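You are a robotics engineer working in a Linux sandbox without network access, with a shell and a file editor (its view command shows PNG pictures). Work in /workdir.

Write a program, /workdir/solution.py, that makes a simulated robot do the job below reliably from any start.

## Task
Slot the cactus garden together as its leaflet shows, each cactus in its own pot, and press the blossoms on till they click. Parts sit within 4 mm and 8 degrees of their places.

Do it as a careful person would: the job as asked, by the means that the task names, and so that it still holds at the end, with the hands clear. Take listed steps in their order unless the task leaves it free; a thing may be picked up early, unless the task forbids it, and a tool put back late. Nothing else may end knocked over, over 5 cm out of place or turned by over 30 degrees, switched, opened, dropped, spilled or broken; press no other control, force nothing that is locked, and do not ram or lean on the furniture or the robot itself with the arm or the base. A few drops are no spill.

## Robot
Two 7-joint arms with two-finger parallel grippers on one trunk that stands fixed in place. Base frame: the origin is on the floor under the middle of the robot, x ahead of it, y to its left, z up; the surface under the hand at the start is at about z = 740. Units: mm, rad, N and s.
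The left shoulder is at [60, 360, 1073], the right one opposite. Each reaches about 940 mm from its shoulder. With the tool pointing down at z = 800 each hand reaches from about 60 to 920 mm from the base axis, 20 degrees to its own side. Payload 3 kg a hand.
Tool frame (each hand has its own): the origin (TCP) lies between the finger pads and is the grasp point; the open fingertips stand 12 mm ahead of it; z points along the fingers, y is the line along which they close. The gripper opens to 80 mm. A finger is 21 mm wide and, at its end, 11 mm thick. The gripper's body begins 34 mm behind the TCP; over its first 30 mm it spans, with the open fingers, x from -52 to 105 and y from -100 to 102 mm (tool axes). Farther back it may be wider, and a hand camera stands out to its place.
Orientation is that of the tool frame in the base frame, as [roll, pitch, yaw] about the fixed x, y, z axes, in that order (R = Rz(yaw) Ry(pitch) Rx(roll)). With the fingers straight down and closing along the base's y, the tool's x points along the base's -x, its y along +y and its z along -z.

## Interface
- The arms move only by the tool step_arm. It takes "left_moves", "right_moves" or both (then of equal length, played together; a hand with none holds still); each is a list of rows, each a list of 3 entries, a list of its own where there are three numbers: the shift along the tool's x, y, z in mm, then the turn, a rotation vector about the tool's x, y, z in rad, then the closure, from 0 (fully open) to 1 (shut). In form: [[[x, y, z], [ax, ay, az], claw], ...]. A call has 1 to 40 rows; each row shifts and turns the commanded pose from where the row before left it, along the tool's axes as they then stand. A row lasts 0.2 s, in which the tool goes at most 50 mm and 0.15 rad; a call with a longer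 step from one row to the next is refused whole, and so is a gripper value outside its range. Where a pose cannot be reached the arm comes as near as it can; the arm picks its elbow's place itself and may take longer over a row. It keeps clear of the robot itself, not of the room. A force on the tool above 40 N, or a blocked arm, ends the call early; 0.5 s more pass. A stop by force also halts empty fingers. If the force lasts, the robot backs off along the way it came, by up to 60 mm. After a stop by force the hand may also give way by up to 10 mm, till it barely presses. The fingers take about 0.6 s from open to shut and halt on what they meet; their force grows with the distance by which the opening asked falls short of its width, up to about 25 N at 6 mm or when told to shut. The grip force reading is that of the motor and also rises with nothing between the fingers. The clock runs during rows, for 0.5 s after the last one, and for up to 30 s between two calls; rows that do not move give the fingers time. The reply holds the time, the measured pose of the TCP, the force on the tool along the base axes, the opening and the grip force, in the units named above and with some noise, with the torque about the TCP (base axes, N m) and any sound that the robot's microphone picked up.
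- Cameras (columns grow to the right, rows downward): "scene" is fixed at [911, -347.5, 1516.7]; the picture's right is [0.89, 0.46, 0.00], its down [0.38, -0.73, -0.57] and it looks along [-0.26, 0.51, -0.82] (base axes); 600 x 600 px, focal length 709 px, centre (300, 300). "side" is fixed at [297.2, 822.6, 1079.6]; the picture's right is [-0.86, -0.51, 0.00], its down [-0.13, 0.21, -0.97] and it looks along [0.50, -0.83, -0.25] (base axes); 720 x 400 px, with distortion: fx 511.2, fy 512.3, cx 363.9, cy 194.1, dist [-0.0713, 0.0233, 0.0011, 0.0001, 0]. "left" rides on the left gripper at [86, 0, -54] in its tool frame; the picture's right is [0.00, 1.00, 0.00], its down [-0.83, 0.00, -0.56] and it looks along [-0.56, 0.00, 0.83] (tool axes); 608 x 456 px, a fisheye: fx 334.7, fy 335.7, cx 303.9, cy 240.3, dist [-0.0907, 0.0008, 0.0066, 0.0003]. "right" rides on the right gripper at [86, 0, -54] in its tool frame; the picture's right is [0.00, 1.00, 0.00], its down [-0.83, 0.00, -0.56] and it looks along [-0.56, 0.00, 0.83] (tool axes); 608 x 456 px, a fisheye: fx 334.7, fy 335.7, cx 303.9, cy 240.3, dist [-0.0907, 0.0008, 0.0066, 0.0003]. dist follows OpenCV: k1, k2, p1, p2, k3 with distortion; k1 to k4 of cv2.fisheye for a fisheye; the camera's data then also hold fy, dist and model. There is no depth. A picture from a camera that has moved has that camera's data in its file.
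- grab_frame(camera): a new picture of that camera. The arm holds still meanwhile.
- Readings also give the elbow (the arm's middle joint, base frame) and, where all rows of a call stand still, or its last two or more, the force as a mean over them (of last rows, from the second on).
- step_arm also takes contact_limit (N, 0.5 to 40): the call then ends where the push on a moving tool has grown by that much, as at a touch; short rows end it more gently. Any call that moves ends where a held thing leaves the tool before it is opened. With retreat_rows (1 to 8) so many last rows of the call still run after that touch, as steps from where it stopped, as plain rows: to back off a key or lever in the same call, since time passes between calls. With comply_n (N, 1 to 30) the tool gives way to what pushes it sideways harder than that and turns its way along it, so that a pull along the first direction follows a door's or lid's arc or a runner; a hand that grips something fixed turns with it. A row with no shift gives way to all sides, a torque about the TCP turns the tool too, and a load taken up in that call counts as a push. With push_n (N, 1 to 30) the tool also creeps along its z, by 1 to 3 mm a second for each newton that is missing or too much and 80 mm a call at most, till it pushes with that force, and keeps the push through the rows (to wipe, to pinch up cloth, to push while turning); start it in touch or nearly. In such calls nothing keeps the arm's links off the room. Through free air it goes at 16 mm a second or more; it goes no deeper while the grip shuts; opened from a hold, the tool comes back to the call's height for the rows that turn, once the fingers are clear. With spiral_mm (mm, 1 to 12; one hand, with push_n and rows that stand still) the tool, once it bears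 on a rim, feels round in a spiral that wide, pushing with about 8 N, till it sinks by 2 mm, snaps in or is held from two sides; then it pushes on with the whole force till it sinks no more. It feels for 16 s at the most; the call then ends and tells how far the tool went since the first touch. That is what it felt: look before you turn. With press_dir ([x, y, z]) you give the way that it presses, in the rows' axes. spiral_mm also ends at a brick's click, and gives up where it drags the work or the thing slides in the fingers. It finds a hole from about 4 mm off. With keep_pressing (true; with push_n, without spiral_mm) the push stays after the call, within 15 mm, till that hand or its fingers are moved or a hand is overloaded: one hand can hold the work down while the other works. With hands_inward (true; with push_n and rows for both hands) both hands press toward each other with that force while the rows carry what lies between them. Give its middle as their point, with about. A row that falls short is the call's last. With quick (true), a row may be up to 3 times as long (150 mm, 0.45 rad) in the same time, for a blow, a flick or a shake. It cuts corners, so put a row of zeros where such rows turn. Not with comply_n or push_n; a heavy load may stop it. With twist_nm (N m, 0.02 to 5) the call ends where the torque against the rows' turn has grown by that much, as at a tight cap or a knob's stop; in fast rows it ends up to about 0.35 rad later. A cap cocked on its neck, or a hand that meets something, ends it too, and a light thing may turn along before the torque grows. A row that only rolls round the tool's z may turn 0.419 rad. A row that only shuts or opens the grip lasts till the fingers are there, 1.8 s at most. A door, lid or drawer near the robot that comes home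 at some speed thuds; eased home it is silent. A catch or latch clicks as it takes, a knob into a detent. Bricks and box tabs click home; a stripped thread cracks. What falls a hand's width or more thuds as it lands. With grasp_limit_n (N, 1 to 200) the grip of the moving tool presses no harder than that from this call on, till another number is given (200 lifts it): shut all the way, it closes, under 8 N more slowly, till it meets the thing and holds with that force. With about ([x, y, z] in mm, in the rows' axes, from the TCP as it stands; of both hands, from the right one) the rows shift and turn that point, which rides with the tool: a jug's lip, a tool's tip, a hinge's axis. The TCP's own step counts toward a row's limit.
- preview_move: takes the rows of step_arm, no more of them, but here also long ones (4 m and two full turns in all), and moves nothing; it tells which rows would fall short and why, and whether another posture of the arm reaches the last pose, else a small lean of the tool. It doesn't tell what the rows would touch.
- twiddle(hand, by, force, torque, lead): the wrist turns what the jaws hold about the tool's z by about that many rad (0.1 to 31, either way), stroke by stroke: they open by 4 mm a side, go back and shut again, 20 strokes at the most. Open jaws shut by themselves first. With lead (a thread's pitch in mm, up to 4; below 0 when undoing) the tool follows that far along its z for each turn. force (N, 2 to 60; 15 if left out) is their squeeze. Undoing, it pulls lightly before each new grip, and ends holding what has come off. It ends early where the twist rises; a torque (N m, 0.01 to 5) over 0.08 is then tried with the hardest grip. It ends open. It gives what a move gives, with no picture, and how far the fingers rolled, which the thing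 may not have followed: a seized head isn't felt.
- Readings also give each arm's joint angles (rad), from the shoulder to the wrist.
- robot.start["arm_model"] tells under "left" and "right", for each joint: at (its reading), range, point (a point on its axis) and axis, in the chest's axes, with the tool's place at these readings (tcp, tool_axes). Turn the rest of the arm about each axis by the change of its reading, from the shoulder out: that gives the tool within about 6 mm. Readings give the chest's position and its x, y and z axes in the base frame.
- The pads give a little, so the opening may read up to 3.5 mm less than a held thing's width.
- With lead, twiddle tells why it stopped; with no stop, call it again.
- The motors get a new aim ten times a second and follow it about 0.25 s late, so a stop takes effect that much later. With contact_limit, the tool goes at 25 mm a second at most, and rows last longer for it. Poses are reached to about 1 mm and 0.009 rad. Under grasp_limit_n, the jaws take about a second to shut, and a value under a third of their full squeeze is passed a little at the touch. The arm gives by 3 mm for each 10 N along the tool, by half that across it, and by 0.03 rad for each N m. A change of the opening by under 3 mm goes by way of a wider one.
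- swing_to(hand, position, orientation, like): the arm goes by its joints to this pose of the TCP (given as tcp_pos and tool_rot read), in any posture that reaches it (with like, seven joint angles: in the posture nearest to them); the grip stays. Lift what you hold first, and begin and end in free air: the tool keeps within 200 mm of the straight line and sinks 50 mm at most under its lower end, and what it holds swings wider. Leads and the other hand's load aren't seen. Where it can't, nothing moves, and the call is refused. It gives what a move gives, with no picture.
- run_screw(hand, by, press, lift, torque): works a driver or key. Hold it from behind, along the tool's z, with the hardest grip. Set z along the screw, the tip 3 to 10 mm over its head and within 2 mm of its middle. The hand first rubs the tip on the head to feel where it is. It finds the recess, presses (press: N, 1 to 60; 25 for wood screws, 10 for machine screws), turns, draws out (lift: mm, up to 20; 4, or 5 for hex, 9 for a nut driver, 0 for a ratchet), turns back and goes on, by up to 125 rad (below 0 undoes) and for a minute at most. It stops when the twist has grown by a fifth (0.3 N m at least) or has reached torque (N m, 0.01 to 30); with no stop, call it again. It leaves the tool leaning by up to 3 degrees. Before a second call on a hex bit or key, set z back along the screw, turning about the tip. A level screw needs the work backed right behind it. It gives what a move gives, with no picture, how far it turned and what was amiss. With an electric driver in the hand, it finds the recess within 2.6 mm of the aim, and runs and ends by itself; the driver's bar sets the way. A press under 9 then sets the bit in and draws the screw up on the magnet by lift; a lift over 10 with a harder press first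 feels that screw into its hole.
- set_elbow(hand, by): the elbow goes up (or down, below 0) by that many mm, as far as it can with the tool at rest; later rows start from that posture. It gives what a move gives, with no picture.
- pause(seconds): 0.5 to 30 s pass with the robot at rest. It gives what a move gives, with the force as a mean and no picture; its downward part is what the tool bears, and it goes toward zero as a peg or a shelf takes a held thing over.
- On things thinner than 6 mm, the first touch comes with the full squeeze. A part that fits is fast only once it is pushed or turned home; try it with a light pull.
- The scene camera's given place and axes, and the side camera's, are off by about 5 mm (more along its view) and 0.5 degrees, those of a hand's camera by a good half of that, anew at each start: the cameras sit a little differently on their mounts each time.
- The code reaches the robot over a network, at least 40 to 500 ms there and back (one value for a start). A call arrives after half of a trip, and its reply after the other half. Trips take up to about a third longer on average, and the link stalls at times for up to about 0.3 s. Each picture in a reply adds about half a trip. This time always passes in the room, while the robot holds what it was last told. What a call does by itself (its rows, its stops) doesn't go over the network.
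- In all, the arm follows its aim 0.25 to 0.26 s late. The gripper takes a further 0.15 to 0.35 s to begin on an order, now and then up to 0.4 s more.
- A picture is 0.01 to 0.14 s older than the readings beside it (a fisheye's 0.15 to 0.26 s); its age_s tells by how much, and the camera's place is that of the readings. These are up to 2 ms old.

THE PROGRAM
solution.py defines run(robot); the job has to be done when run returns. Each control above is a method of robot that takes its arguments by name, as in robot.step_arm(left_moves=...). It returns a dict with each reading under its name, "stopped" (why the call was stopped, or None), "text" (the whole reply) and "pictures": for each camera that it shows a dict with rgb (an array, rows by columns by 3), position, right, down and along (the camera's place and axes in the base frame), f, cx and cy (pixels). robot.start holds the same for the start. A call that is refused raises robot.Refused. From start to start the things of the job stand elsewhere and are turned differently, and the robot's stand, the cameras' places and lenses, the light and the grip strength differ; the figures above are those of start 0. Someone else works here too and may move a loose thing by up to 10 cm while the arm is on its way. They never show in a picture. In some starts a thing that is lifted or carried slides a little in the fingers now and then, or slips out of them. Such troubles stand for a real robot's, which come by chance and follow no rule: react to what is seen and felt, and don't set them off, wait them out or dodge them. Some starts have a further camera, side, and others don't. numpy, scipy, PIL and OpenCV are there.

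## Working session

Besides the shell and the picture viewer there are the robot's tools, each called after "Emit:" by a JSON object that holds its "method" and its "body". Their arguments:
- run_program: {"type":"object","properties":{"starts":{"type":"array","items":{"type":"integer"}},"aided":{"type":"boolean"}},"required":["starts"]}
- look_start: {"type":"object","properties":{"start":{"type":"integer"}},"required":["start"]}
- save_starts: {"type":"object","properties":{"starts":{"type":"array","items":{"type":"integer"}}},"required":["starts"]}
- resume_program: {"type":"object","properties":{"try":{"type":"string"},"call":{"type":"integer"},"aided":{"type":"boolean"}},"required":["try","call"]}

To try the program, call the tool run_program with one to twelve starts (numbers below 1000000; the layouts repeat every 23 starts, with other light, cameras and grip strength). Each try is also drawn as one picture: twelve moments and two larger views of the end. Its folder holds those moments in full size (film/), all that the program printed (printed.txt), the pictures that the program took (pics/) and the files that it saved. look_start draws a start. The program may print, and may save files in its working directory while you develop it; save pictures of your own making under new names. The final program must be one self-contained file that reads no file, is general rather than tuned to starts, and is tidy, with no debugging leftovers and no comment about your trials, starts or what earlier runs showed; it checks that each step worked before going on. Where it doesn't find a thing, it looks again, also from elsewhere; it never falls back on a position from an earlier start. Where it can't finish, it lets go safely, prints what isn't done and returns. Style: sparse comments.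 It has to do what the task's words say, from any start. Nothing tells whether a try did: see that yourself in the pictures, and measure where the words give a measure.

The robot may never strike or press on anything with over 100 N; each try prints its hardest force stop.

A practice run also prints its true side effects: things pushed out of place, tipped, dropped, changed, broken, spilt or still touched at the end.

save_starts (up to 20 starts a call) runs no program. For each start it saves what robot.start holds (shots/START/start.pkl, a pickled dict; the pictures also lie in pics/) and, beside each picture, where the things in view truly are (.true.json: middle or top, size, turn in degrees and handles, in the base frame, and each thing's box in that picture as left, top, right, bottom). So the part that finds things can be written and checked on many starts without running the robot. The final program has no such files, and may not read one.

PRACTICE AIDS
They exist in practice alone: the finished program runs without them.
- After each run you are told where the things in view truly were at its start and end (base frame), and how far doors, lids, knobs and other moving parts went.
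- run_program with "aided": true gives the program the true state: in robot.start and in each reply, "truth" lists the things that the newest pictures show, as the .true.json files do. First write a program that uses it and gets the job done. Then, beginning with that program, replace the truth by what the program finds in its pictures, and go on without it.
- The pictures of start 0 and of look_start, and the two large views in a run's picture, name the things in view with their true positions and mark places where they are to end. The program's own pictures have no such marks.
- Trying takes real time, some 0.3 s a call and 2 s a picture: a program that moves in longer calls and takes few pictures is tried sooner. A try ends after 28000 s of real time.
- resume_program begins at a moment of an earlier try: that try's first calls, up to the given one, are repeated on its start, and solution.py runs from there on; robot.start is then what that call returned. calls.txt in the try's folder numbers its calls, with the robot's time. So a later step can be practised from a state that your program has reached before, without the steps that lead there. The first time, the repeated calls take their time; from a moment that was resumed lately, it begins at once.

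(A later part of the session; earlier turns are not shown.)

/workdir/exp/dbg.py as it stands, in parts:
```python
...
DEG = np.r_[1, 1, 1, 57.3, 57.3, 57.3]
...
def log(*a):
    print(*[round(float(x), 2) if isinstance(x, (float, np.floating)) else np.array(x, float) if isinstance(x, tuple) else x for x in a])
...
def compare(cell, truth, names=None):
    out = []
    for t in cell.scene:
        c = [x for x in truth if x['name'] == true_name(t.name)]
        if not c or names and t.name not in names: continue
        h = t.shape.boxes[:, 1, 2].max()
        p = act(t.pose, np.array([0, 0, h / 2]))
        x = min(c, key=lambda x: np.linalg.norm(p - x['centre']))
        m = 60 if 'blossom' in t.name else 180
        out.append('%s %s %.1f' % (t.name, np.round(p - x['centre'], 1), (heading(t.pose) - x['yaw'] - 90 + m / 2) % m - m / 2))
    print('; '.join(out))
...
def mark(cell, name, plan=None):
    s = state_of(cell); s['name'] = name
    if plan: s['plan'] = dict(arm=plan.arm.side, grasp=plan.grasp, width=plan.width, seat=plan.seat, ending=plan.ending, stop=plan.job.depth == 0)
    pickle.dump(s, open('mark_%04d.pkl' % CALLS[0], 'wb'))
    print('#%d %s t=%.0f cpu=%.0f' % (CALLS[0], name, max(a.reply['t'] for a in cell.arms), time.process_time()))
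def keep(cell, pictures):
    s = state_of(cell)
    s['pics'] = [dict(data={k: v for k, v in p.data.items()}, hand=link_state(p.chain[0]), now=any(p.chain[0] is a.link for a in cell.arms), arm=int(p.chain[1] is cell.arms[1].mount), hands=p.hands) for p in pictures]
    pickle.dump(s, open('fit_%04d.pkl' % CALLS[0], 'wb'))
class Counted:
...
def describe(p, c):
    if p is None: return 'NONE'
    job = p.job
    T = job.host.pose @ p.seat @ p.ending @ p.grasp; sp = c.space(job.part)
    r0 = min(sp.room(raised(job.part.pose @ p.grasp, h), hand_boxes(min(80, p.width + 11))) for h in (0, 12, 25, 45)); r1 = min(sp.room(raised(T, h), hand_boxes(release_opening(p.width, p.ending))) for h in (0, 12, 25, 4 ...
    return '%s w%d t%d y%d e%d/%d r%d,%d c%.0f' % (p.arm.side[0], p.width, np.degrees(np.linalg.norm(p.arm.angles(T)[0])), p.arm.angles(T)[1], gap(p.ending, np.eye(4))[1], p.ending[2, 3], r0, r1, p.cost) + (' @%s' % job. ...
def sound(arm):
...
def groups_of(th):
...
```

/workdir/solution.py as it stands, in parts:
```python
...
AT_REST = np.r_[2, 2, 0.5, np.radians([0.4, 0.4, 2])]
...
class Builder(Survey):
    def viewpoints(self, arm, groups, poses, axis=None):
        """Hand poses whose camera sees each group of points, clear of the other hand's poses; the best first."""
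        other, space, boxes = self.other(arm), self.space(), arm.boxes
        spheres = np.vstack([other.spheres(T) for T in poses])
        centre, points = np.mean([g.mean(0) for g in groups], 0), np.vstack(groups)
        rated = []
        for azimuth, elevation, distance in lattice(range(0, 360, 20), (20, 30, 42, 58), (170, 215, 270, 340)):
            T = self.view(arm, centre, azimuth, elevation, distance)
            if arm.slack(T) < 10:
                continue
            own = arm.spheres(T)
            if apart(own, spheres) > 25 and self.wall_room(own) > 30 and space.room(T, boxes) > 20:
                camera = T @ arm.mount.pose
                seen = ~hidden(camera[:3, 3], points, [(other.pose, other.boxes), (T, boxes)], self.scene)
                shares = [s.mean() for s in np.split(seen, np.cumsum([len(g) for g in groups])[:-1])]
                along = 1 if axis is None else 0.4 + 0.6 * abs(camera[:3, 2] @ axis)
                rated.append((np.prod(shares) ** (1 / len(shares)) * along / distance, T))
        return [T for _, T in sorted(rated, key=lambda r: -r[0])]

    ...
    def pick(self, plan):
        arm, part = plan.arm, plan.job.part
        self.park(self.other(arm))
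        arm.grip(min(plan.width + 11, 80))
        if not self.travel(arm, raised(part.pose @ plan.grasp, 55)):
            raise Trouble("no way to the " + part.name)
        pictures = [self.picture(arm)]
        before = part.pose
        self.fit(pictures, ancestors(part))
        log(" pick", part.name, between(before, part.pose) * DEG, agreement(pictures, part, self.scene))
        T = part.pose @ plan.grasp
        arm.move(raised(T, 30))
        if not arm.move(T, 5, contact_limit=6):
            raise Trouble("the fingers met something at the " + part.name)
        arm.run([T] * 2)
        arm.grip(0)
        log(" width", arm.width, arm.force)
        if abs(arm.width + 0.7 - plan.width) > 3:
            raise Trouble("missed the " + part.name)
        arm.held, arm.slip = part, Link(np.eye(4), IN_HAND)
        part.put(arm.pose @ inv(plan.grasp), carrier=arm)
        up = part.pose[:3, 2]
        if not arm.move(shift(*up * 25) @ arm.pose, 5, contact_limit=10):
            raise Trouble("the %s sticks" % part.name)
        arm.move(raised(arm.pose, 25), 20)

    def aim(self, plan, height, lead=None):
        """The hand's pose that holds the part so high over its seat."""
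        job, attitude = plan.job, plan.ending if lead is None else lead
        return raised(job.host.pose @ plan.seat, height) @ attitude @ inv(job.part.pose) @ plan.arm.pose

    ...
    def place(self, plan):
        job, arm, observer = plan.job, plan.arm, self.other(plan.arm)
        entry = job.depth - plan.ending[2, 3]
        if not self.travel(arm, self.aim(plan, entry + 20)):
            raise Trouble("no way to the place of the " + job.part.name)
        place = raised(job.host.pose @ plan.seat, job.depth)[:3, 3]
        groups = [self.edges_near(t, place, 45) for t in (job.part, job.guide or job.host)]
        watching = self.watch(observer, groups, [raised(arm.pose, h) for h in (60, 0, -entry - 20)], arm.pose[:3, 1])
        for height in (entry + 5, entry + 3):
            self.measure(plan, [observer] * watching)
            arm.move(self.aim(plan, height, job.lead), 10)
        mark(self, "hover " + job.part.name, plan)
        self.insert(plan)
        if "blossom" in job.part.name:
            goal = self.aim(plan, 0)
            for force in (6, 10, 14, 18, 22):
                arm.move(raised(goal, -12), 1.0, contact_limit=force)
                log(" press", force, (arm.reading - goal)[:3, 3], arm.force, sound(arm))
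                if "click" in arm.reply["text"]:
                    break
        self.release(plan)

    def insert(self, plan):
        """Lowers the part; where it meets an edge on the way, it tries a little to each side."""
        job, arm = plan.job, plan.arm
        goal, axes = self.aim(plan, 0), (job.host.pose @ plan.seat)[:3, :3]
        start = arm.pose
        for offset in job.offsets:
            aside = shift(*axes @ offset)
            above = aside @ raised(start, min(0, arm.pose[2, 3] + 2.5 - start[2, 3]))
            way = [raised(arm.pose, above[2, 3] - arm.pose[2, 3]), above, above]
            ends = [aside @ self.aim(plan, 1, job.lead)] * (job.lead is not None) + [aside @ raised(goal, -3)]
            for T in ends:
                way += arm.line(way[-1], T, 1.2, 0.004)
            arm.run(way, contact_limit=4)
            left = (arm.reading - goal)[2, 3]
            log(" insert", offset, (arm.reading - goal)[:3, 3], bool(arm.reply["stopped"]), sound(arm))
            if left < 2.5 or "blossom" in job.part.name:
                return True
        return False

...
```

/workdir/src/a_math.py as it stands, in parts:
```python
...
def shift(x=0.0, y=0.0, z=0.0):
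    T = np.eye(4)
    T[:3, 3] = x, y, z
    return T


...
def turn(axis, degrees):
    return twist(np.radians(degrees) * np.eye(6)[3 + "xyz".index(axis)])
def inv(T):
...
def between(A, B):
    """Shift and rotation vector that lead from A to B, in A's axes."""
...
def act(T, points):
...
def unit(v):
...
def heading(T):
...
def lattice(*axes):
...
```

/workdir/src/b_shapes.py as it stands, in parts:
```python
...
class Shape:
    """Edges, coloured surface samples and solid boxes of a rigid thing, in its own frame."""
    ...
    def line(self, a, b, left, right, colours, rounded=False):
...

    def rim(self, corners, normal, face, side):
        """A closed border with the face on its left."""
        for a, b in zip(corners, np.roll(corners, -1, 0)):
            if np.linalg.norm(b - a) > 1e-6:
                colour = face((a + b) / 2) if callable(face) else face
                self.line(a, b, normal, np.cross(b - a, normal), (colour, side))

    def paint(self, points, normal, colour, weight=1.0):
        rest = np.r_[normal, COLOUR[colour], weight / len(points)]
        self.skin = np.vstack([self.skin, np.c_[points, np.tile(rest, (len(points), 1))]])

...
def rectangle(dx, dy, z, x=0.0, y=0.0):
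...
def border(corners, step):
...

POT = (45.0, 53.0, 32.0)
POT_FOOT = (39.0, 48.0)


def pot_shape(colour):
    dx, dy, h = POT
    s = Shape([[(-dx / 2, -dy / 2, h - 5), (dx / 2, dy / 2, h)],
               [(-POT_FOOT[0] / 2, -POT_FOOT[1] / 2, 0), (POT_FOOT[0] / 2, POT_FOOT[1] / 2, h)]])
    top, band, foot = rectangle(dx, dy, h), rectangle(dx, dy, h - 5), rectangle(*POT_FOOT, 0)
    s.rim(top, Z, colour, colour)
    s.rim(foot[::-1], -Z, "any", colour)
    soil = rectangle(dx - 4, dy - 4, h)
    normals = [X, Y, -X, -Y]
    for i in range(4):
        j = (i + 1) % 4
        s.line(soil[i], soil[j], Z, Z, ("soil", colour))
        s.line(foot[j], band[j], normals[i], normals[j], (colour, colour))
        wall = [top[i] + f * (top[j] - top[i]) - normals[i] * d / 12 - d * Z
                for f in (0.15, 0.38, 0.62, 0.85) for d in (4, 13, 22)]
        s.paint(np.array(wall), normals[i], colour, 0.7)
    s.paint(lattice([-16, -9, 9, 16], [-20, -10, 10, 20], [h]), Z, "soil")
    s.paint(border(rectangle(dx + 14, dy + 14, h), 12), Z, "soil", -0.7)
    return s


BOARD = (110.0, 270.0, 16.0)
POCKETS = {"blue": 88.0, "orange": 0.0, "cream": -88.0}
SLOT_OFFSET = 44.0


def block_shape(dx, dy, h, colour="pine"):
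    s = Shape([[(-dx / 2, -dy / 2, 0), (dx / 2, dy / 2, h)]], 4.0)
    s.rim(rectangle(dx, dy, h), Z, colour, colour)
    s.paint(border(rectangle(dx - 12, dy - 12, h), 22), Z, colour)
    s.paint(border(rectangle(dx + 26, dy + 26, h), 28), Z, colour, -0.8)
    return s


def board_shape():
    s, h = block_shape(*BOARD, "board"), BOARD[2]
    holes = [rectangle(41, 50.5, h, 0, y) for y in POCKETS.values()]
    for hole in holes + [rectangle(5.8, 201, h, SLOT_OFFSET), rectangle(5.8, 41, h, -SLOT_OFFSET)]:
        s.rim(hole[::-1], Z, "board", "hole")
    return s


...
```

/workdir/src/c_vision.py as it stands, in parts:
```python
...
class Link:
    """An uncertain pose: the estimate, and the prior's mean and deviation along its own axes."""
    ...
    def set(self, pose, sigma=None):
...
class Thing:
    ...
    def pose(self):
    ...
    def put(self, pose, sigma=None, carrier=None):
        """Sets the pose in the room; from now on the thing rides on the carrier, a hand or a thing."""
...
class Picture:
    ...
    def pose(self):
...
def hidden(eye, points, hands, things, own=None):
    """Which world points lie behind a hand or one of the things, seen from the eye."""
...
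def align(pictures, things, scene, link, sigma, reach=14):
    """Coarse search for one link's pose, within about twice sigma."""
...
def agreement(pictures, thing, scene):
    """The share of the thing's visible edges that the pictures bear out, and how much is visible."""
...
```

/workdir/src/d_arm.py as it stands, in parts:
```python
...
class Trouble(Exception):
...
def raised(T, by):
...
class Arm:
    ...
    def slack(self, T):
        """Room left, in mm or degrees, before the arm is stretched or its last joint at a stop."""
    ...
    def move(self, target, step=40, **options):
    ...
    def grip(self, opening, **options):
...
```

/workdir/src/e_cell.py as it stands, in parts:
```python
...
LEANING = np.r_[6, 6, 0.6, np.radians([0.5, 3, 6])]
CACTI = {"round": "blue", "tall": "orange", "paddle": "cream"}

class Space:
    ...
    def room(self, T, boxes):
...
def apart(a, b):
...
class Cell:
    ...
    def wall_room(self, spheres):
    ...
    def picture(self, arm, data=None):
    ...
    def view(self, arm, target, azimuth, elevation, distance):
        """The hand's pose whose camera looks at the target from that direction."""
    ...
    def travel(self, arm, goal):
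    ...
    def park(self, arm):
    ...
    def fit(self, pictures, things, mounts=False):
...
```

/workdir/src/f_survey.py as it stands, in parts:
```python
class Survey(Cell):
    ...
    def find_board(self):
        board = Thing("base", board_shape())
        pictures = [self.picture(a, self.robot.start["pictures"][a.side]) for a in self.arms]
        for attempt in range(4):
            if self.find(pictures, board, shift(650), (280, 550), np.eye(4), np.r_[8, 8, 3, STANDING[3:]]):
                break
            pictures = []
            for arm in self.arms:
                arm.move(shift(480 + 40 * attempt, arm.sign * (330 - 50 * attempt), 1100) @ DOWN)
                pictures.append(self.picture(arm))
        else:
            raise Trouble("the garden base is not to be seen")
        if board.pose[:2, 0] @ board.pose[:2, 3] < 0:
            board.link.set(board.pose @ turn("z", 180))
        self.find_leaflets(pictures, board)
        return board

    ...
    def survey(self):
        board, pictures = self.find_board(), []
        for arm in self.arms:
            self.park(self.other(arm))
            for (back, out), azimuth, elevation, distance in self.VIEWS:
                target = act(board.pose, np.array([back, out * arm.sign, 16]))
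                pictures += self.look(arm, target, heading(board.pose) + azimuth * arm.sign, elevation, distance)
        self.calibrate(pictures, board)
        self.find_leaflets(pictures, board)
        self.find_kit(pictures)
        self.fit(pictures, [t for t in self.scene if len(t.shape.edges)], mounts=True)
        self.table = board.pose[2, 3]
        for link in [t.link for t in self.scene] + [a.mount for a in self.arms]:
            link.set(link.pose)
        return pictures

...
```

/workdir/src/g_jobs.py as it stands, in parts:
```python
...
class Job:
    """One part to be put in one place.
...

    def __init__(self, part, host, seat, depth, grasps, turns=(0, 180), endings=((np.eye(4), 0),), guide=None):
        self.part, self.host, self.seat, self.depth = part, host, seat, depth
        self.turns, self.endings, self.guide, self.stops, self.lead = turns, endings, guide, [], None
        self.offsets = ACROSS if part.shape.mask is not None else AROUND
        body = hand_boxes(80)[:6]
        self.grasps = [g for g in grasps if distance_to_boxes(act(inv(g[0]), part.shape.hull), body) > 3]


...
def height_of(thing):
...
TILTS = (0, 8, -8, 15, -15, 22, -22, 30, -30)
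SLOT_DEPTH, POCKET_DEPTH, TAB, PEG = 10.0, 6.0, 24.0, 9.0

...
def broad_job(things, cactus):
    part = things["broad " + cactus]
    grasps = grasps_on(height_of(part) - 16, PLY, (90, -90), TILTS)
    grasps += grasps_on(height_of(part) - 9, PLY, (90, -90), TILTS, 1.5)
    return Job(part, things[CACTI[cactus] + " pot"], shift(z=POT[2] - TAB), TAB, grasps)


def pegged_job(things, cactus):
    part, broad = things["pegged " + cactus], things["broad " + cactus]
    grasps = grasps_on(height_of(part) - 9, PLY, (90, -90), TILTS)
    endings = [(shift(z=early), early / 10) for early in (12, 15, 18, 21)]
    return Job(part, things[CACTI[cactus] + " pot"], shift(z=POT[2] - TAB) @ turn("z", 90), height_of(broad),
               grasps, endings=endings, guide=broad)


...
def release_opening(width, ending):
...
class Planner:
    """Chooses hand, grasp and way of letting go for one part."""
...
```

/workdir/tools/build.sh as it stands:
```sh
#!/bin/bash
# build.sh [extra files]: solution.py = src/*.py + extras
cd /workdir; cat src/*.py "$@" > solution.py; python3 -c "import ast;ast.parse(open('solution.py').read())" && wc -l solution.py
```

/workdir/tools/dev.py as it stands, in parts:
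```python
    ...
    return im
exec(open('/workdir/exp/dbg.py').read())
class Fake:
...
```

View /workdir/v/a.png

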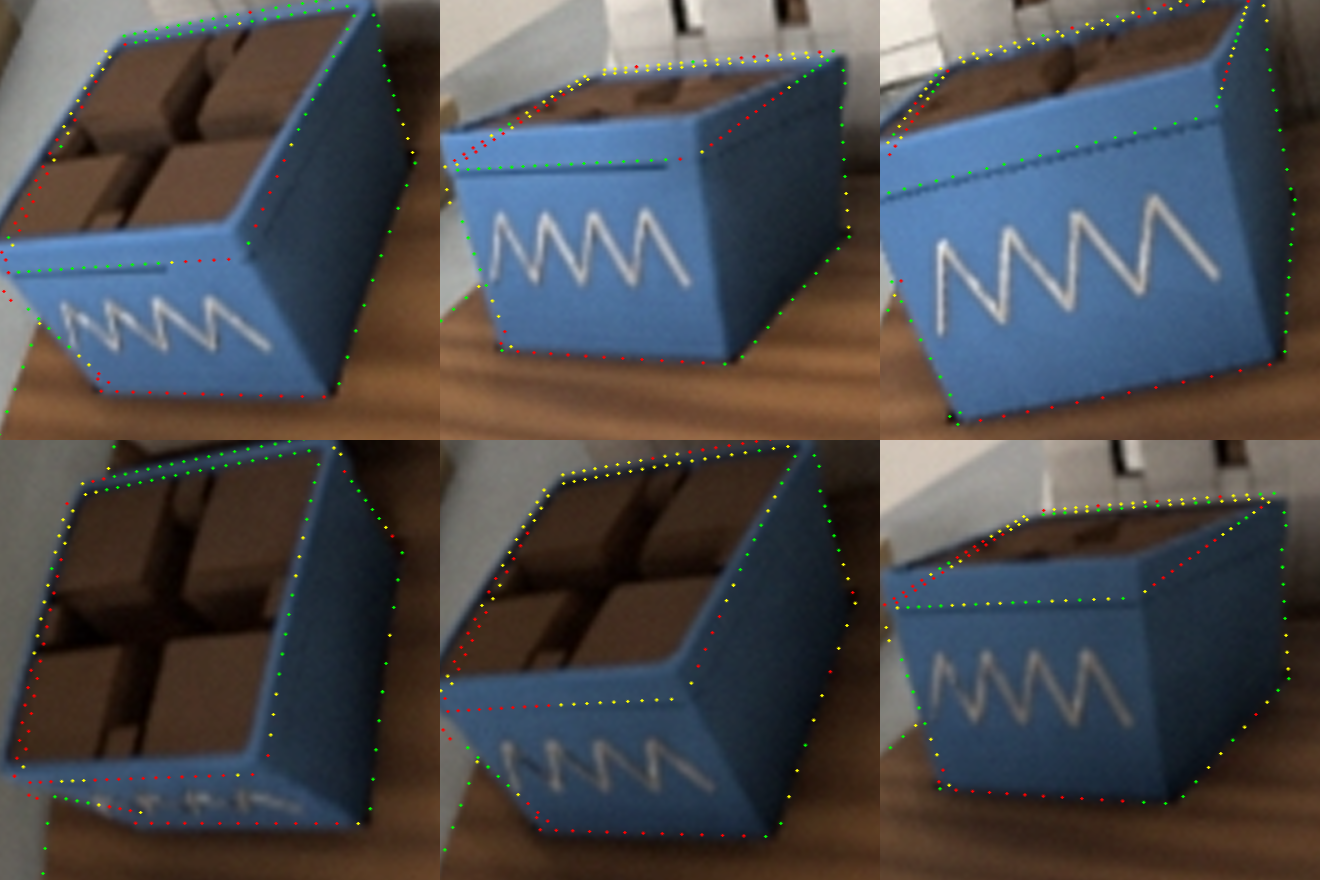

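```bash
cd /workdir; python3 - <<'E'
def sub(f,a,b,n=1):
    s=open(f).read(); assert a in s,(f,a); open(f,'w').write(s.replace(a,b) if n==0 else s.replace(a,b,n))
def cut(f,a,b,new):
    s=open(f).read(); i=s.index(a); j=s.index(b,i); open(f,'w').write(s[:i]+new+s[j:])
cut('src/b_shapes.py','POT = (45.0','BOARD = ','''POT = (45.0, 53.0, 32.0)
POT_FOOT = (37.8, 48.1)


def octagon(dx, dy, z, corner=1.3):
    corners = rectangle(dx, dy, z)
    return np.array([c + corner * unit(corners[(i + k) % 4] - c) for i, c in enumerate(corners) for k in (-1, 1)])


def pot_shape(colour):
    dx, dy, h = POT
    s = Shape([[(-dx / 2, -dy / 2, h - 5), (dx / 2, dy / 2, h)],
               [(-POT_FOOT[0] / 2, -POT_FOOT[1] / 2, 0), (POT_FOOT[0] / 2, POT_FOOT[1] / 2, h)]])
    top, band, foot = octagon(46.1, 54, 32.65), octagon(43.3, 51.7, 26), octagon(*POT_FOOT, 0)
    sides = unit(np.cross(np.roll(top, -1, 0) - top, Z))
    walls = unit(sides - Z / 12)
    for i, j in zip(range(-1, 7), range(8)):
        s.line(foot[j], band[j], walls[i], walls[j], (colour, colour), True)
        if i % 2:
            s.line(top[i], top[j], Z, sides[i], (colour, colour), True)
            s.line(foot[j], foot[i], -Z, walls[i], ("any", colour), True)
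            wall = [top[i] + f * (top[j] - top[i]) - sides[i] * (0.5 + d / 10) - d * Z
                    for f in (0.13, 0.38, 0.62, 0.87) for d in (4, 13, 22)]
            s.paint(np.array(wall), sides[i], colour, 0.7)
    s.rim(octagon(42.5, 50.5, 32.4, 0.6), Z, "soil", colour, flat=True)
    s.paint(lattice([-16, -9, 9, 16], [-20, -10, 10, 20], [h]), Z, "soil")
    s.paint(border(rectangle(dx + 14, dy + 14, h), 12), Z, "soil", -0.7)
    return s


''')
cut('src/b_shapes.py','    def rim(','    def paint','''    def rim(self, corners, normal, face, side, flat=False):
        """A closed border with the face on its left."""
        for a, b in zip(corners, np.roll(corners, -1, 0)):
            if np.linalg.norm(b - a) > 0.9:
                colour = face((a + b) / 2) if callable(face) else face
                self.line(a, b, normal, normal if flat else np.cross(b - a, normal), (colour, side))

''')
sub('src/b_shapes.py','''    s.rim(rectangle(dx, dy, h), Z, colour, colour)
    s.paint(border(rectangle(dx - 12''','''    s.rim(rectangle(dx, dy, h - BEVEL), Z, colour, colour)
    s.paint(border(rectangle(dx - 12''')
sub('src/b_shapes.py','SLOT_OFFSET = 44.0','SLOT_OFFSET, BEVEL = 44.0, 0.6')
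sub('src/b_shapes.py','"board"), BOARD[2]\n','"board"), BOARD[2] - BEVEL\n')
sub('src/b_shapes.py','rectangle(41, 50.5, h','rectangle(40.7, 50.4, h')
# jobs
sub('src/g_jobs.py','SLOT_DEPTH, POCKET_DEPTH, TAB, PEG = 10.0, 6.0, 24.0, 9.0','SLOT_DEPTH, POCKET_DEPTH, POT_DEPTH, PEG = 10.0, 6.0, 26.0, 9.0')
sub('src/g_jobs.py','shift(z=POT[2] - TAB), TAB, grasps)','shift(z=POT[2] - POT_DEPTH), POT_DEPTH, grasps)')
sub('src/g_jobs.py','''    return Job(part, things[CACTI[cactus] + " pot"], shift(z=POT[2] - TAB) @ turn("z", 90), height_of(broad),
               grasps, endings=endings, guide=broad)''','''    return Job(part, broad, turn("z", 90), height_of(broad), grasps, endings=endings)''')
sub('src/g_jobs.py',', guide=None):','):')
sub('src/g_jobs.py','self.turns, self.endings, self.guide, self.stops, self.lead = turns, endings, guide, [], None','self.turns, self.endings, self.stops, self.lead = turns, endings, [], None')
sub('src/f_survey.py','''        for link in [t.link for t in self.scene] + [a.mount for a in self.arms]:
            link.set(link.pose)
''','''        for arm in self.arms:
            arm.mount.set(arm.mount.pose)
        for name, thing in self.things.items():
            rack = self.things.get(RACKS.get(name.split()[0])) if name not in RACKS.values() else None
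            thing.put(thing.pose, PLAY if rack else AT_REST, rack)
''')
sub('src/e_cell.py','CACTI = {','''AT_REST = np.r_[2.5, 2.5, 0.4, np.radians([0.2, 0.2, 2])]
PLAY = np.r_[0.8, 0.8, 0.3, np.radians([0.5, 1.5, 1.5])]
RACKS = {"fence": "fence block", "broad": "broad rack", "sign": "broad rack", "pegged": "pegged rack", "blossom": "pegged rack"}
CACTI = {''')
E
cat > src/h_work.py <<'E'
# ---------------------------------------------------------------- handling the parts

IN_HAND = np.r_[2, 0.3, 2, np.radians([0.7, 2.5, 0.7])]
LET_GO = np.r_[2, 2, 3, np.radians([3, 4, 3])]


def ancestors(thing):
    return [thing] + (ancestors(thing.carrier) if isinstance(thing.carrier, Thing) else [])


class Builder(Survey):
    def viewpoints(self, arm, groups, poses, axis):
        """Hand poses whose camera sees each group of points, clear of the other hand's poses; the best first."""
        other, space, boxes = self.other(arm), self.space(), arm.boxes
        spheres = np.vstack([other.spheres(T) for T in [other.pose] + poses])
        centre, points = np.mean([g.mean(0) for g in groups], 0), np.vstack(groups)
        rated = []
        for azimuth, elevation, distance in lattice(range(0, 360, 20), (20, 30, 42, 58), (170, 215, 270, 340)):
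            T = self.view(arm, centre, azimuth, elevation, distance)
            if arm.slack(T) < 10:
                continue
            own = arm.spheres(T)
            if apart(own, spheres) > 25 and self.wall_room(own) > 30 and space.room(T, boxes) > 20:
                camera = T @ arm.mount.pose
                seen = ~hidden(camera[:3, 3], points, [(other.pose, other.boxes), (T, boxes)], self.scene)
                shares = [s.mean() for s in np.split(seen, np.cumsum([len(g) for g in groups])[:-1])]
                along = 0.4 + 0.6 * abs(camera[:3, 2] @ axis)
                rated.append((np.prod(shares) ** (1 / len(shares)) * along / distance, T))
        return [T for _, T in sorted(rated, key=lambda r: -r[0])]

    def watch(self, arm, things, place, axis, poses=()):
        """Brings the arm's camera to where it sees the things near that place, if it can along the axis."""
        groups = []
        for thing in things:
            points = act(thing.pose, thing.shape.edges[:, :3])
            distance = np.linalg.norm(points - place, axis=1)
            near = points[distance < max(45, np.sort(distance)[20])]
            groups.append(near[::len(near) // 40 + 1])
        return any(self.travel(arm, T) for T in self.viewpoints(arm, groups, list(poses), axis)[:24:2])

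    def track(self, pictures, *things):
        """Updates the things, and what they stand on, from pictures taken near them."""
        for thing in things:
            if thing.carrier in self.arms:
                align(pictures, [thing], self.scene, thing.carrier.slip, thing.carrier.slip.sigma * 0.7)
                continue
            family = ancestors(thing)
            align(pictures, family, self.scene, family[-1].link, family[-1].link.sigma * 0.7)
            for member in family[-2::-1]:
                align(pictures, [member], self.scene, member.link, member.link.sigma * 0.7)
        everything = [t for thing in things for t in ancestors(thing)]
        sigma = self.fit(pictures, list(dict.fromkeys(everything)))
        for thing in everything:
            if not thing.carrier:
                thing.link.set(thing.link.pose)
        keep(self, pictures)
        return sigma

    def pick(self, plan):
        arm, part = plan.arm, plan.job.part
        self.park(self.other(arm))
        arm.grip(80)
        T, before = part.pose @ plan.grasp, part.pose
        pictures = [self.picture(arm)] if self.watch(arm, [part], T[:3, 3], T[:3, 1]) else []
        self.track(pictures, part)
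        arm.opening = min(plan.width + 11, 80)
        if not self.travel(arm, raised(part.pose @ plan.grasp, 55)):
            raise Trouble("no way to the " + part.name)
        pictures.append(self.picture(arm))
        self.track(pictures, part)
        log(" pick", between(before, part.pose) * DEG, [agreement([p], part, self.scene)[0].round(2).item() for p in pictures])
        T = part.pose @ plan.grasp
        arm.move(raised(T, 30))
        if not arm.move(T, 5, contact_limit=6):
            raise Trouble("the fingers met something at the " + part.name)
        arm.run([T] * 2)
        arm.grip(0)
        log(" width", arm.width, arm.force)
        if abs(arm.width + 0.7 - plan.width) > 3:
            raise Trouble("missed the " + part.name)
        arm.held, arm.slip = part, Link(np.eye(4), IN_HAND)
        part.put(arm.pose @ inv(plan.grasp), carrier=arm)
        if not arm.move(shift(*part.pose[:3, 2] * 25) @ arm.pose, 5, contact_limit=10):
            raise Trouble("the %s sticks" % part.name)
        arm.move(raised(arm.pose, 25), 20)

    def aim(self, plan, height, lead=None):
        """The hand's pose that holds the part so high over its seat."""
        job, attitude = plan.job, plan.ending if lead is None else lead
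        return job.host.pose @ plan.seat @ shift(z=height) @ attitude @ inv(job.part.pose) @ plan.arm.pose

    def place(self, plan):
        job, arm, observer = plan.job, plan.arm, self.other(plan.arm)
        entry = job.depth - plan.ending[2, 3]
        if not self.travel(arm, self.aim(plan, entry + 20)):
            raise Trouble("no way to the place of the " + job.part.name)
        place = act(job.host.pose @ plan.seat, job.depth * Z)
        poses = [raised(arm.pose, h) for h in (60, -entry / 2, -entry - 20)]
        watching = self.watch(observer, [job.part, job.host], place, arm.pose[:3, 1], poses)
        for height in (entry + 5, entry + 3):
            pictures = [self.picture(a) for a in [arm] + [observer] * watching]
            sigma = self.track(pictures, job.part, job.host)
            log(" slip", between(np.eye(4), arm.slip.pose) * DEG, "+-", sigma[0][:3],
                "off", between(job.host.pose @ plan.seat, job.part.pose) * DEG,
                np.array([agreement(pictures, t, self.scene)[0] for t in (job.part, job.host)]))
            arm.move(self.aim(plan, height, job.lead), 10)
        mark(self, "hover " + job.part.name, plan)
        self.insert(plan)
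        if "blossom" in job.part.name:
            goal = self.aim(plan, 0)
            for force in (6, 10, 14, 18, 22):
                arm.move(raised(goal, -12), 1.0, contact_limit=force)
                log(" press", force, (arm.reading - goal)[:3, 3], arm.force, sound(arm))
                if "click" in arm.reply["text"]:
                    break
        self.release(plan)

    def insert(self, plan):
        """Lowers the part; where it meets an edge on the way, it tries a little to each side."""
        job, arm = plan.job, plan.arm
        axes, start = (job.host.pose @ plan.seat)[:3, :3], arm.pose
        ends = [self.aim(plan, 1, job.lead)] * (job.lead is not None) + [self.aim(plan, -3)]
        for offset in job.offsets:
            sunk = max(0, (start - arm.pose)[:3, 3] @ axes[:, 2] - 2.5)
            above = shift(*axes @ (offset - sunk * Z)) @ start
            way = [shift(*axes[:, 2] * 2.5) @ arm.pose, above, above] if offset.any() else [start]
            for T in ends:
                way += arm.line(way[-1], shift(*axes @ offset) @ T, 1.2, 0.004)
            arm.run(way, contact_limit=4)
            left = (arm.reading - ends[-1])[:3, 3] @ axes[:, 2] - 3
            log(" insert", offset[:2], left, bool(arm.reply["stopped"]), sound(arm))
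            if left < 2.5 or "blossom" in job.part.name:
                return True
        return False

    def release(self, plan):
        job, arm = plan.job, plan.arm
        arm.grip(release_opening(plan.width, plan.ending))
        arm.held = None
        job.part.put(job.host.pose @ plan.seat, LET_GO, job.host)
        arm.move(raised(arm.pose, 50), 10)
        pictures = [self.picture(a) for a in self.arms]
        self.track(pictures, job.part)
        log(" placed", between(job.host.pose @ plan.seat, job.part.pose) * DEG, agreement(pictures, job.part, self.scene))
        job.part.link.mean, job.part.link.sigma = plan.seat, PLAY

    def install(self, job):
        plan = Planner(self, job.part).plan(job)
        log(job.part.name, describe(plan, self))
        self.pick(plan)
        self.place(plan)
        return plan.job is job


E
python3 - <<'E'
s=open('/workdir/exp/dbg.py').read()
s=s.replace("out.append('%s %s %.1f' % (t.name, np.round(p - x['centre'], 1), (heading(t.pose) - x['yaw'] - 90 + m / 2) % m - m / 2))","out.append('%s %s %.1f%s' % (t.name, np.round(p - x['centre'], 1), (heading(t.pose) - x['yaw'] - 90 + m / 2) % m - m / 2, ' tilt %d' % x['tilt'] if x['tilt'] else ''))")
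open('/workdir/exp/dbg.py','w').write(s)
E
cat > exp/e6.py <<'E'
def run(robot):
    c = Builder(Counted(robot))
    keep(c, c.survey())
    compare(c, robot.start['truth'])
    mark(c, 'surveyed')
    for g in groups_of(c.things):
        for job in g:
            while not c.install(job): pass
            compare(c, c.robot.truth, [job.part.name, 'base'])
            mark(c, job.part.name + ' done')
E
tools/build.sh exp/dbg.py exp/e6.py
```

```text
1363 solution.py
```

Emit:
{"method": "run_program", "body": {"starts": [0], "aided": true}}

```text
start 0: the program crashed; ended at 852 s after 577 calls; force stops 0; side effects: none; picture: runs/017_start0/film.png
truly, at the start (base frame, mm): garden base middle [705.0, 135.0, 748.0], turned -90.0 degrees; picket fence middle [616.0, 134.0, 780.0], turned -90.0 degrees; yellow sign middle [590.0, 358.0, 768.0], turned -80.0 degrees; blue pot middle [807.0, 73.0, 756.0], turned -85.0 degrees; broad round cactus half middle [638.0, 367.0, 789.0], turned -80.0 degrees; pegged round cactus half middle [730.0, -37.0, 793.0], turned 2.0 degrees; orange pot middle [804.0, 232.0, 756.0], turned -100.0 degrees; broad tall cactus half middle [766.0, 389.0, 801.0], turned -80.0 degrees; pegged tall cactus half middle [733.0, -118.0, 806.0], turned 2.0 degrees; cream pot middle [843.0, -128.0, 756.0], turned 11.0 degrees; broad paddle cactus half middle [702.0, 378.0, 793.0], turned -80.0 degrees; pegged paddle cactus half middle [732.0, -79.0, 796.0], turned 2.0 degrees; pink blossom middle [655.0, -41.0, 769.0], turned 2.0 degrees; pink blossom middle [658.0, -121.0, 769.0], turned 2.0 degrees; pink blossom middle [620.0, -83.0, 769.0], turned 2.0 degrees; fence block middle [616.0, 134.0, 748.0], turned -90.0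 degrees
truly, at the end (base frame, mm): garden base middle [705.0, 135.0, 748.0], turned -90.0 degrees; picket fence middle [749.0, 135.0, 780.0], turned -90.0 degrees; yellow sign middle [589.0, 358.0, 768.0], turned -80.0 degrees; blue pot middle [705.0, 223.0, 766.0], turned -91.0 degrees; broad round cactus half middle [705.0, 223.0, 801.0], turned -91.0 degrees; pegged round cactus half middle [705.0, 223.0, 805.0], turned -1.0 degrees; orange pot middle [705.0, 136.0, 766.0], turned -90.0 degrees; broad tall cactus half middle [705.0, 135.0, 813.0], turned -90.0 degrees; pegged tall cactus half middle [705.0, 136.0, 818.0], turned -1.0 degrees; cream pot middle [705.0, 47.0, 766.0], turned -92.0 degrees; broad paddle cactus half middle [705.0, 47.0, 805.0], turned -92.0 degrees; pegged paddle cactus half middle [705.0, 47.0, 808.0], turned 178.0 degrees; pink blossom middle [705.0, 135.0, 879.0], turned -113.0 degrees; pink blossom middle [705.0, 223.0, 853.0], turned -67.0 degrees; pink blossom middle [705.0, 47.0, 859.0], turned -65.0 degrees; slotted block middle [677.0, 374.0, 751.0], turned -80.0 degrees
0.5  0.7] 
 press 18 [ 0.23 -0.92  1.39] [ 0.7 -0.9  2.3] 
 press 22 [ 1.53 -0.82  1.39] [0.5 0.4 3.6] 
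 placed [-0.28  0.11  1.29 -0.57 -3.55 -3.48] [ 0.38 75.31]
base [-0.4  0.2 -0.5] -0.2; blossom 0 [-0.1  0.3 -0.1] -27.2
#478 blossom 0 done t=713 cpu=63
blossom 1 l w22 t0 y-90 e0/0 r3,9 c5
 pick [-1.36 -0.63  0.88  0.04  0.62 -0.07] [0.45, 0.46]
 width 22.4 [ 0.   1.1 -0.1]
 slip [ 0.45 -0.25 -0.24  0.05  0.57 -0.09] +- [0.58 0.19 0.4 ] off [ 1.28  0.69 29.   -0.43  0.04  0.28] [0.29 0.34]
 slip [ 0.26 -0.22 -0.14 -0.01 -0.   -0.1 ] +- [0.51 0.19 0.35] off [-0.43  0.39 13.64 -0.77  1.    0.17] [0.33 0.36]
#510 hover blossom 1 t=756 cpu=67
 insert [0. 0.] 0.67 True heard: snap
 press 6 [-0.12 -0.41  0.46] [ 0.1 -0.3  0.2] 
 press 10 [-0.02 -0.71  0.36] [-0.9  0.2  0.8] 
 press 14 [-0.42 -0.81  0.26] [0.  0.5 2.7] 
 press 18 [ 0.28 -0.81  0.06] [-0.1  0.3  2.2] 
 press 22 [ 1.18 -0.51 -2.34] [-1.2  0.4 22.8] 
 placed [-0.78 -0.17  0.54  1.95 -0.98  3.84] [ 0.33 76.7 ]
base [ 0.2 -1.1 -0.2] -0.2; blossom 1 [ 0.9 -3.  -0.1] 25.7
#520 blossom 1 done t=776 cpu=67
blossom 2 l w22 t0 y-90 e0/0 r3,9 c5
 pick [ 0.38  0.47  0.69 -0.02 -0.21  0.13] [0.46, 0.44]
 width 22.8 [-0.1  0.5 -0.1]
 slip [ 0.13 -0.22 -0.79  0.07 -0.7   0.07] +- [0.57 0.18 0.4 ] off [ 0.37 -0.56 29.6   1.16 -1.21 -0.12] [0.36 0.39]
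 slip [ 0.48 -0.23 -0.97  0.12 -0.19  0.07] +- [0.51 0.17 0.34] off [ 0.24  0.12 13.92 -0.31  0.18 -0.29] [0.37 0.4 ]
#555 hover blossom 2 t=818 cpu=71
 insert [0. 0.] -0.05 True heard: snap
 press 6 [-1.18  0.27 -0.05] [ 1.4 -0.1  1.5] 
 press 10 [-0.88 -0.23 -0.15] [0.  0.1 1.4] 
 press 14 [-0.88  0.37 -0.25] [-0.5 -0.6  1.7] 
 press 18 [-0.78 -0.13 -0.45] [ 0.1 -1.2  2.4] 
 press 22 [ 0.72 -0.53 -1.65] [-1.6  0.1 20.5] 
 placed [-0.2   0.07  1.34  2.08 -1.47 -1.88] [ 0.41 77.36]
base [ 0.2 -1.1  0.2] -0.1; blossom 2 [ 0. -2.  1.] -29.3
#565 blossom 2 done t=838 cpu=71
sign l w66 t55 y-180 e0/0 r4,2 c11
Traceback (most recent call last):
  File "solution.py", line 1361, in run
    while not c.install(job): pass
              ~~~~~~~~~^^^^^
  File "solution.py", line 1256, in install
    self.pick(plan)
    ~~~~~~~~~^^^^^^
  File "solution.py", line 1174, in pick
    raise Trouble("no way to the " + part.name)
<run_path>.Trouble: no way to the sign
```

```bash
cd /workdir; sed 's/np.float64//g' runs/017_start0/printed.txt | grep -v -E "^(leaflet|#.*hover| width)" | cut -c1-175 | head -105
```

```text
find pegged paddle [0.38, 0.16, 0.15] [729.57 -79.67 743.07]
base [-1.2 -0.5 -0.7] -0.2; fence block [-1.3 -0.3 -1. ] -0.5; fence [-1.4 -0.3 -0.4] -0.5; broad round [ 0.5 -0.4 -0.8] -0.1; broad tall [ 0.5 -0.2 -1.2] -0.3; broad paddle [
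#40 surveyed t=46 cpu=17
fence l w5 t0 y-90 e0/0 r21,21 c0
 pick [ 1.48 -1.58 -0.79 -0.03 -0.2  -0.14] [0.65, 0.61]
 slip [ 0.69 -0.36  0.18 -0.   -0.06  0.25] +- [0.18 0.08 0.28] off [-1.9   1.03 30.62 -0.03  0.16 -0.3 ] [0.58 0.68]
 slip [ 0.61 -0.38  0.27  0.08 -0.09  0.22] +- [0.18 0.09 0.29] off [ 0.67 -0.4  17.48  1.98 -0.14  0.14] [0.61 0.57]
 insert [0. 0.] -1.51 True 
 placed [-0.22  0.01 -2.15 -0.85  0.16 -0.03] [  0.54 361.2 ]
base [-0.3 -0.  -1.2] -0.3; fence [-0.3  0.3 -3.5] -0.3
#70 fence done t=103 cpu=21
blue pot l w53 t7 y0 e0/0 r9,8 c3
 pick [ 1.71  0.45  0.3   0.06 -0.08  0.17] [0.42, 0.5]
 slip [-1.26 -0.37  0.56  0.33  0.5  -0.48] +- [0.14 0.09 0.12] off [ 1.    0.42 25.17 -0.36  0.51  0.31] [0.54 0.64]
 slip [-1.32 -0.39  0.54  0.55  0.48 -0.13] +- [0.14 0.09 0.12] off [ 0.25 -0.27 10.85 -0.23 -0.03 -0.03] [0.56 0.64]
 insert [0. 0.] 0.34 True 
 placed [-0.73  0.1   0.38 -0.24  0.25 -0.48] [  0.56 202.99]
base [-0.9 -1.5 -1.2] -0.3; blue pot [ 0.  -1.3 -0.8] -0.8
#102 blue pot done t=144 cpu=23
cream pot r w45 t7 y89 e0/0 r10,10 c21 @[-24 -44  16]
 pick [ 1.55 -2.62 -0.37 -0.14  0.31 -0.13] [0.54, 0.73]
 slip [ 0.61 -0.55 -1.55  0.31  0.14  0.08] +- [0.13 0.08 0.11] off [-0.91 -1.17 19.98 -0.11 -0.36 -0.31] [0.71 0.5 ]
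 slip [ 0.56 -0.58 -1.5   0.25  0.17  0.13] +- [0.13 0.08 0.11] off [-0.7  -0.21  5.18 -0.18  0.06  0.18] [0.67 0.49]
 insert [0. 0.] 0.87 True 
 placed [ 0.4  -0.51  0.15  0.1   0.6   0.25] [  0.72 229.19]
cream pot l w53 t44 y-180 e0/0 r18,7 c8
 pick [-0.82  1.18  0.11  0.5  -0.36  0.34] [0.57, 0.85]
 slip [-0.07 -0.27  0.75  0.24  0.18  0.04] +- [0.2  0.15 0.21] off [ 0.23 -0.49 25.36  0.26 -0.18  0.2 ] [0.65 0.43]
 slip [ 0.13 -0.32  0.56  0.1   0.37 -0.03] +- [0.21 0.15 0.22] off [-0.08 -0.76 11.62 -0.37 -0.17  0.28] [0.65 0.41]
 insert [0. 0.] 0.15 True 
 placed [ 0.96 -0.12  0.17 -1.33 -0.43 -0.05] [  0.77 178.37]
base [ 0.2  0.5 -0.4] -0.2; cream pot [ 0.7 -0.3 -0.5] -0.3
#170 cream pot done t=240 cpu=38
orange pot l w53 t0 y0 e0/0 r7,8 c2
 pick [-0.85  0.04  0.2  -0.29  0.22 -0.06] [0.44, 0.6]
 slip [-0.53 -0.43  1.05  0.26  0.45 -0.03] +- [0.15 0.09 0.13] off [-0.7  -0.17 24.83  0.05 -0.31  0.12] [0.47 0.52]
 slip [ 0.05 -0.32  0.15  0.26 -0.61 -0.13] +- [0.15 0.08 0.12] off [ 0.26  0.05 12.58  0.04  1.01  0.19] [0.48 0.49]
 insert [0. 0.] -0.26 True 
 placed [ 0.9  -0.35  0.16  0.14 -0.45 -0.6 ] [  0.51 186.43]
base [ 0.6 -0.5 -0.7] -0.1; orange pot [ 0.8 -0.1 -0.6] 0.3
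#218 orange pot done t=288 cpu=43
broad tall l w5 t0 y-90 e0/0 r30,30 c0
 pick [ 0.3   0.3  -0.42 -0.06 -0.08  0.22] [0.48, 0.59]
 slip [-0.23 -0.48 -1.22  0.19 -0.13  0.18] +- [0.5  0.08 0.42] off [ 0.43 -0.3  47.41 -0.18 -0.27  0.09] [0.51 0.54]
 slip [ 0.42 -0.45 -1.46  0.13  0.    0.18] +- [0.46 0.08 0.4 ] off [-0.67  1.01 31.5   0.09  0.35 -0.33] [0.55 0.48]
 insert [0. 0.] -1.88 True 
 placed [ 0.2  -0.73 -0.93  0.54 -0.31  0.09] [  0.42 341.57]
base [ 0.4 -0.7 -0.8] -0.3; broad tall [ 1.4 -1.4 -1. ] -0.8
#250 broad tall done t=332 cpu=46
broad paddle l w5 t1 y-90 e0/0 r25,13 c0
 pick [-0.42 -0.61  0.02 -0.19  0.06 -0.29] [0.4, 0.54]
 slip [-0.86 -0.28  0.32  0.13  0.33 -0.06] +- [0.42 0.14 0.38] off [-1.6  -0.4  45.04 -0.92 -1.38  0.27] [0.5  0.73]
 slip [-0.56 -0.27  0.26  0.13  0.36 -0.03] +- [0.41 0.14 0.37] off [ 1.41  0.6  30.62  0.26  0.56 -0.24] [0.48 0.72]
 insert [0. 0.] -0.21 True 
 placed [ 0.22 -0.31 -0.66  0.06 -0.27 -0.14] [  0.42 222.7 ]
base [ 0.2 -0.8 -0.5] -0.3; broad paddle [-0.1 -1.7 -1.1] -0.8
#282 broad paddle done t=379 cpu=48
broad round l w5 t0 y-90 e0/0 r30,22 c0
 pick [-0.78  0.21 -0.11  0.04  0.1  -0.44] [0.39, 0.54]
 slip [-0.92 -0.45  0.77  0.16  0.32 -0.03] +- [0.56 0.12 0.43] off [ 0.49  0.78 44.54 -0.07 -0.03 -0.03] [0.52 0.57]
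 slip [-0.78 -0.36  0.59  0.05  0.61 -0.25] +- [0.53 0.13 0.4 ] off [-0.82 -0.9  31.61 -0.38 -0.39  0.17] [0.51 0.58]
 insert [0. 0.] -1.16 True 
 placed [ 1.38  1.35 -0.86 -0.72 -0.35 -0.43] [  0.46 158.76]
base [ 0.  -0.5 -0.5] -0.4; broad round [-0.  -2.1 -1.2] -1.0
#318 broad round done t=427 cpu=51
pegged tall l w5 t14 y0 e0/21 r12,8 c5
 pick [ 0.8   2.92  0.82  0.38 -0.17  0.17] [0.37, 0.65]
 slip [-0.91 -0.39  0.34  0.14 -0.35  0.22] +- [0.5  0.12 0.53] off [  1.36   2.14 134.75   0.29  -0.05  -0.83] [0.49 0.46]
 slip [-0.75 -0.36  0.6   0.12 -0.25  0.18] +- [0.48 0.11 0.51] off [ -1.11  -0.86 120.22  -0.13   0.24   0.02] [0.53 0.46]
 insert [0. 0.] -5.78 False 
 placed [-0.05  0.3   0.14  0.23 -0.21 -0.12] [  0.36 180.85]
base [0.3 0.7 0.1] -0.3; pegged tall [0.7 0.5 0.1] -0.5
#352 pegged tall done t=485 cpu=53
pegged paddle r w5 t0 y179 e0/21 r9,8 c3
 pick [ 0.58  1.11 -0.36  0.29  0.18 -0.08] [0.35, 0.62]
 slip [ 0.67 -0.43  0.1   0.28 -0.19 -0.07] +- [0.65 0.15 0.59] off [  0.35  -0.13 118.29  -0.57   0.11  -0.08] [0.43 0.42]
 slip [-0.46 -0.41  0.47  0.29  0.29 -0.11] +- [0.56 0.15 0.55] off [ -0.73   0.72 102.2    0.54  -0.04  -0.3 ] [0.41 0.42]
 insert [0. 0.] -3.53 False 
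 placed [ 0.29 -0.44 -0.12  0.48  0.03 -0.17] [  0.41 127.13]
base [ 0.2  0.5 -0.2] -0.2; pegged paddle [ 0.3  0.6 -0.4] -0.4
#385 pegged paddle done t=541 cpu=56
pegged round l w5 t0 y0 e0/21 r7,8 c5
 pick [0.   0.32 0.15 0.4  0.59 0.55] [0.39, 0.47]
 slip [-0.42 -0.35  0.88  0.16  0.18  0.23] +- [0.76 0.15 0.48] off [  0.97  -1.06 108.32   0.36   0.32  -0.61] [0.53 0.51]
 slip [-0.   -0.33  0.75  0.24  0.27  0.21] +- [0.63 0.14 0.48] off [ 0.97 -0.06 95.08 -0.01 -0.3  -0.12] [0.54 0.52]
 insert [0. 0.] 35.09 False 
 insert [0.6 0. ] 38.0 False 
 insert [-0.6 -0. ] 33.5 False 
 insert [1.2 0. ] 36.01 False 
 insert [-1.2 -0. ] 31.82 False 
 insert [0.3 0. ] 34.32 False 
 insert [-0.3 -0. ] 33.91 False 
 insert [0.9 0. ] 36.72 False 
 insert [-0.9 -0. ] 35.6 False 
 insert [1.7 0. ] 36.9 False 
 insert [-1.7 -0. ] 33.3 False 
 placed [-0.13 -0.39  0.06 -0.11  0.21  0.02] [  0.42 111.97]
base [-1.7 -1.  -0.9] 0.0; pegged round [-1.1 -0.8 -1.3] -0.4
#428 pegged round done t=650 cpu=58
blossom 0 l w22 t0 y-90 e0/0 r3,6 c5
 pick [ 0.84 -1.11 -0.6   0.15  0.18 -0.29] [0.34, 0.42]
 slip [ 0.52 -0.17 -0.68 -0.05 -0.63  0.01] +- [0.57 0.19 0.4 ] off [-0.53  1.53 29.62 -1.54 -1.18 -0.04] [0.29 0.41]
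 slip [ 0.52 -0.15 -0.76 -0.08 -1.88  0.1 ] +- [0.5  0.19 0.36] off [ 0.16 -0.71 14.21 -0.77 -1.4  -0.08] [0.32 0.44]
 insert [0. 0.] 1.2 True heard: snap
 press 6 [ 0.03 -0.12  1.09] [-0.2 -1.2  0.2] 
```

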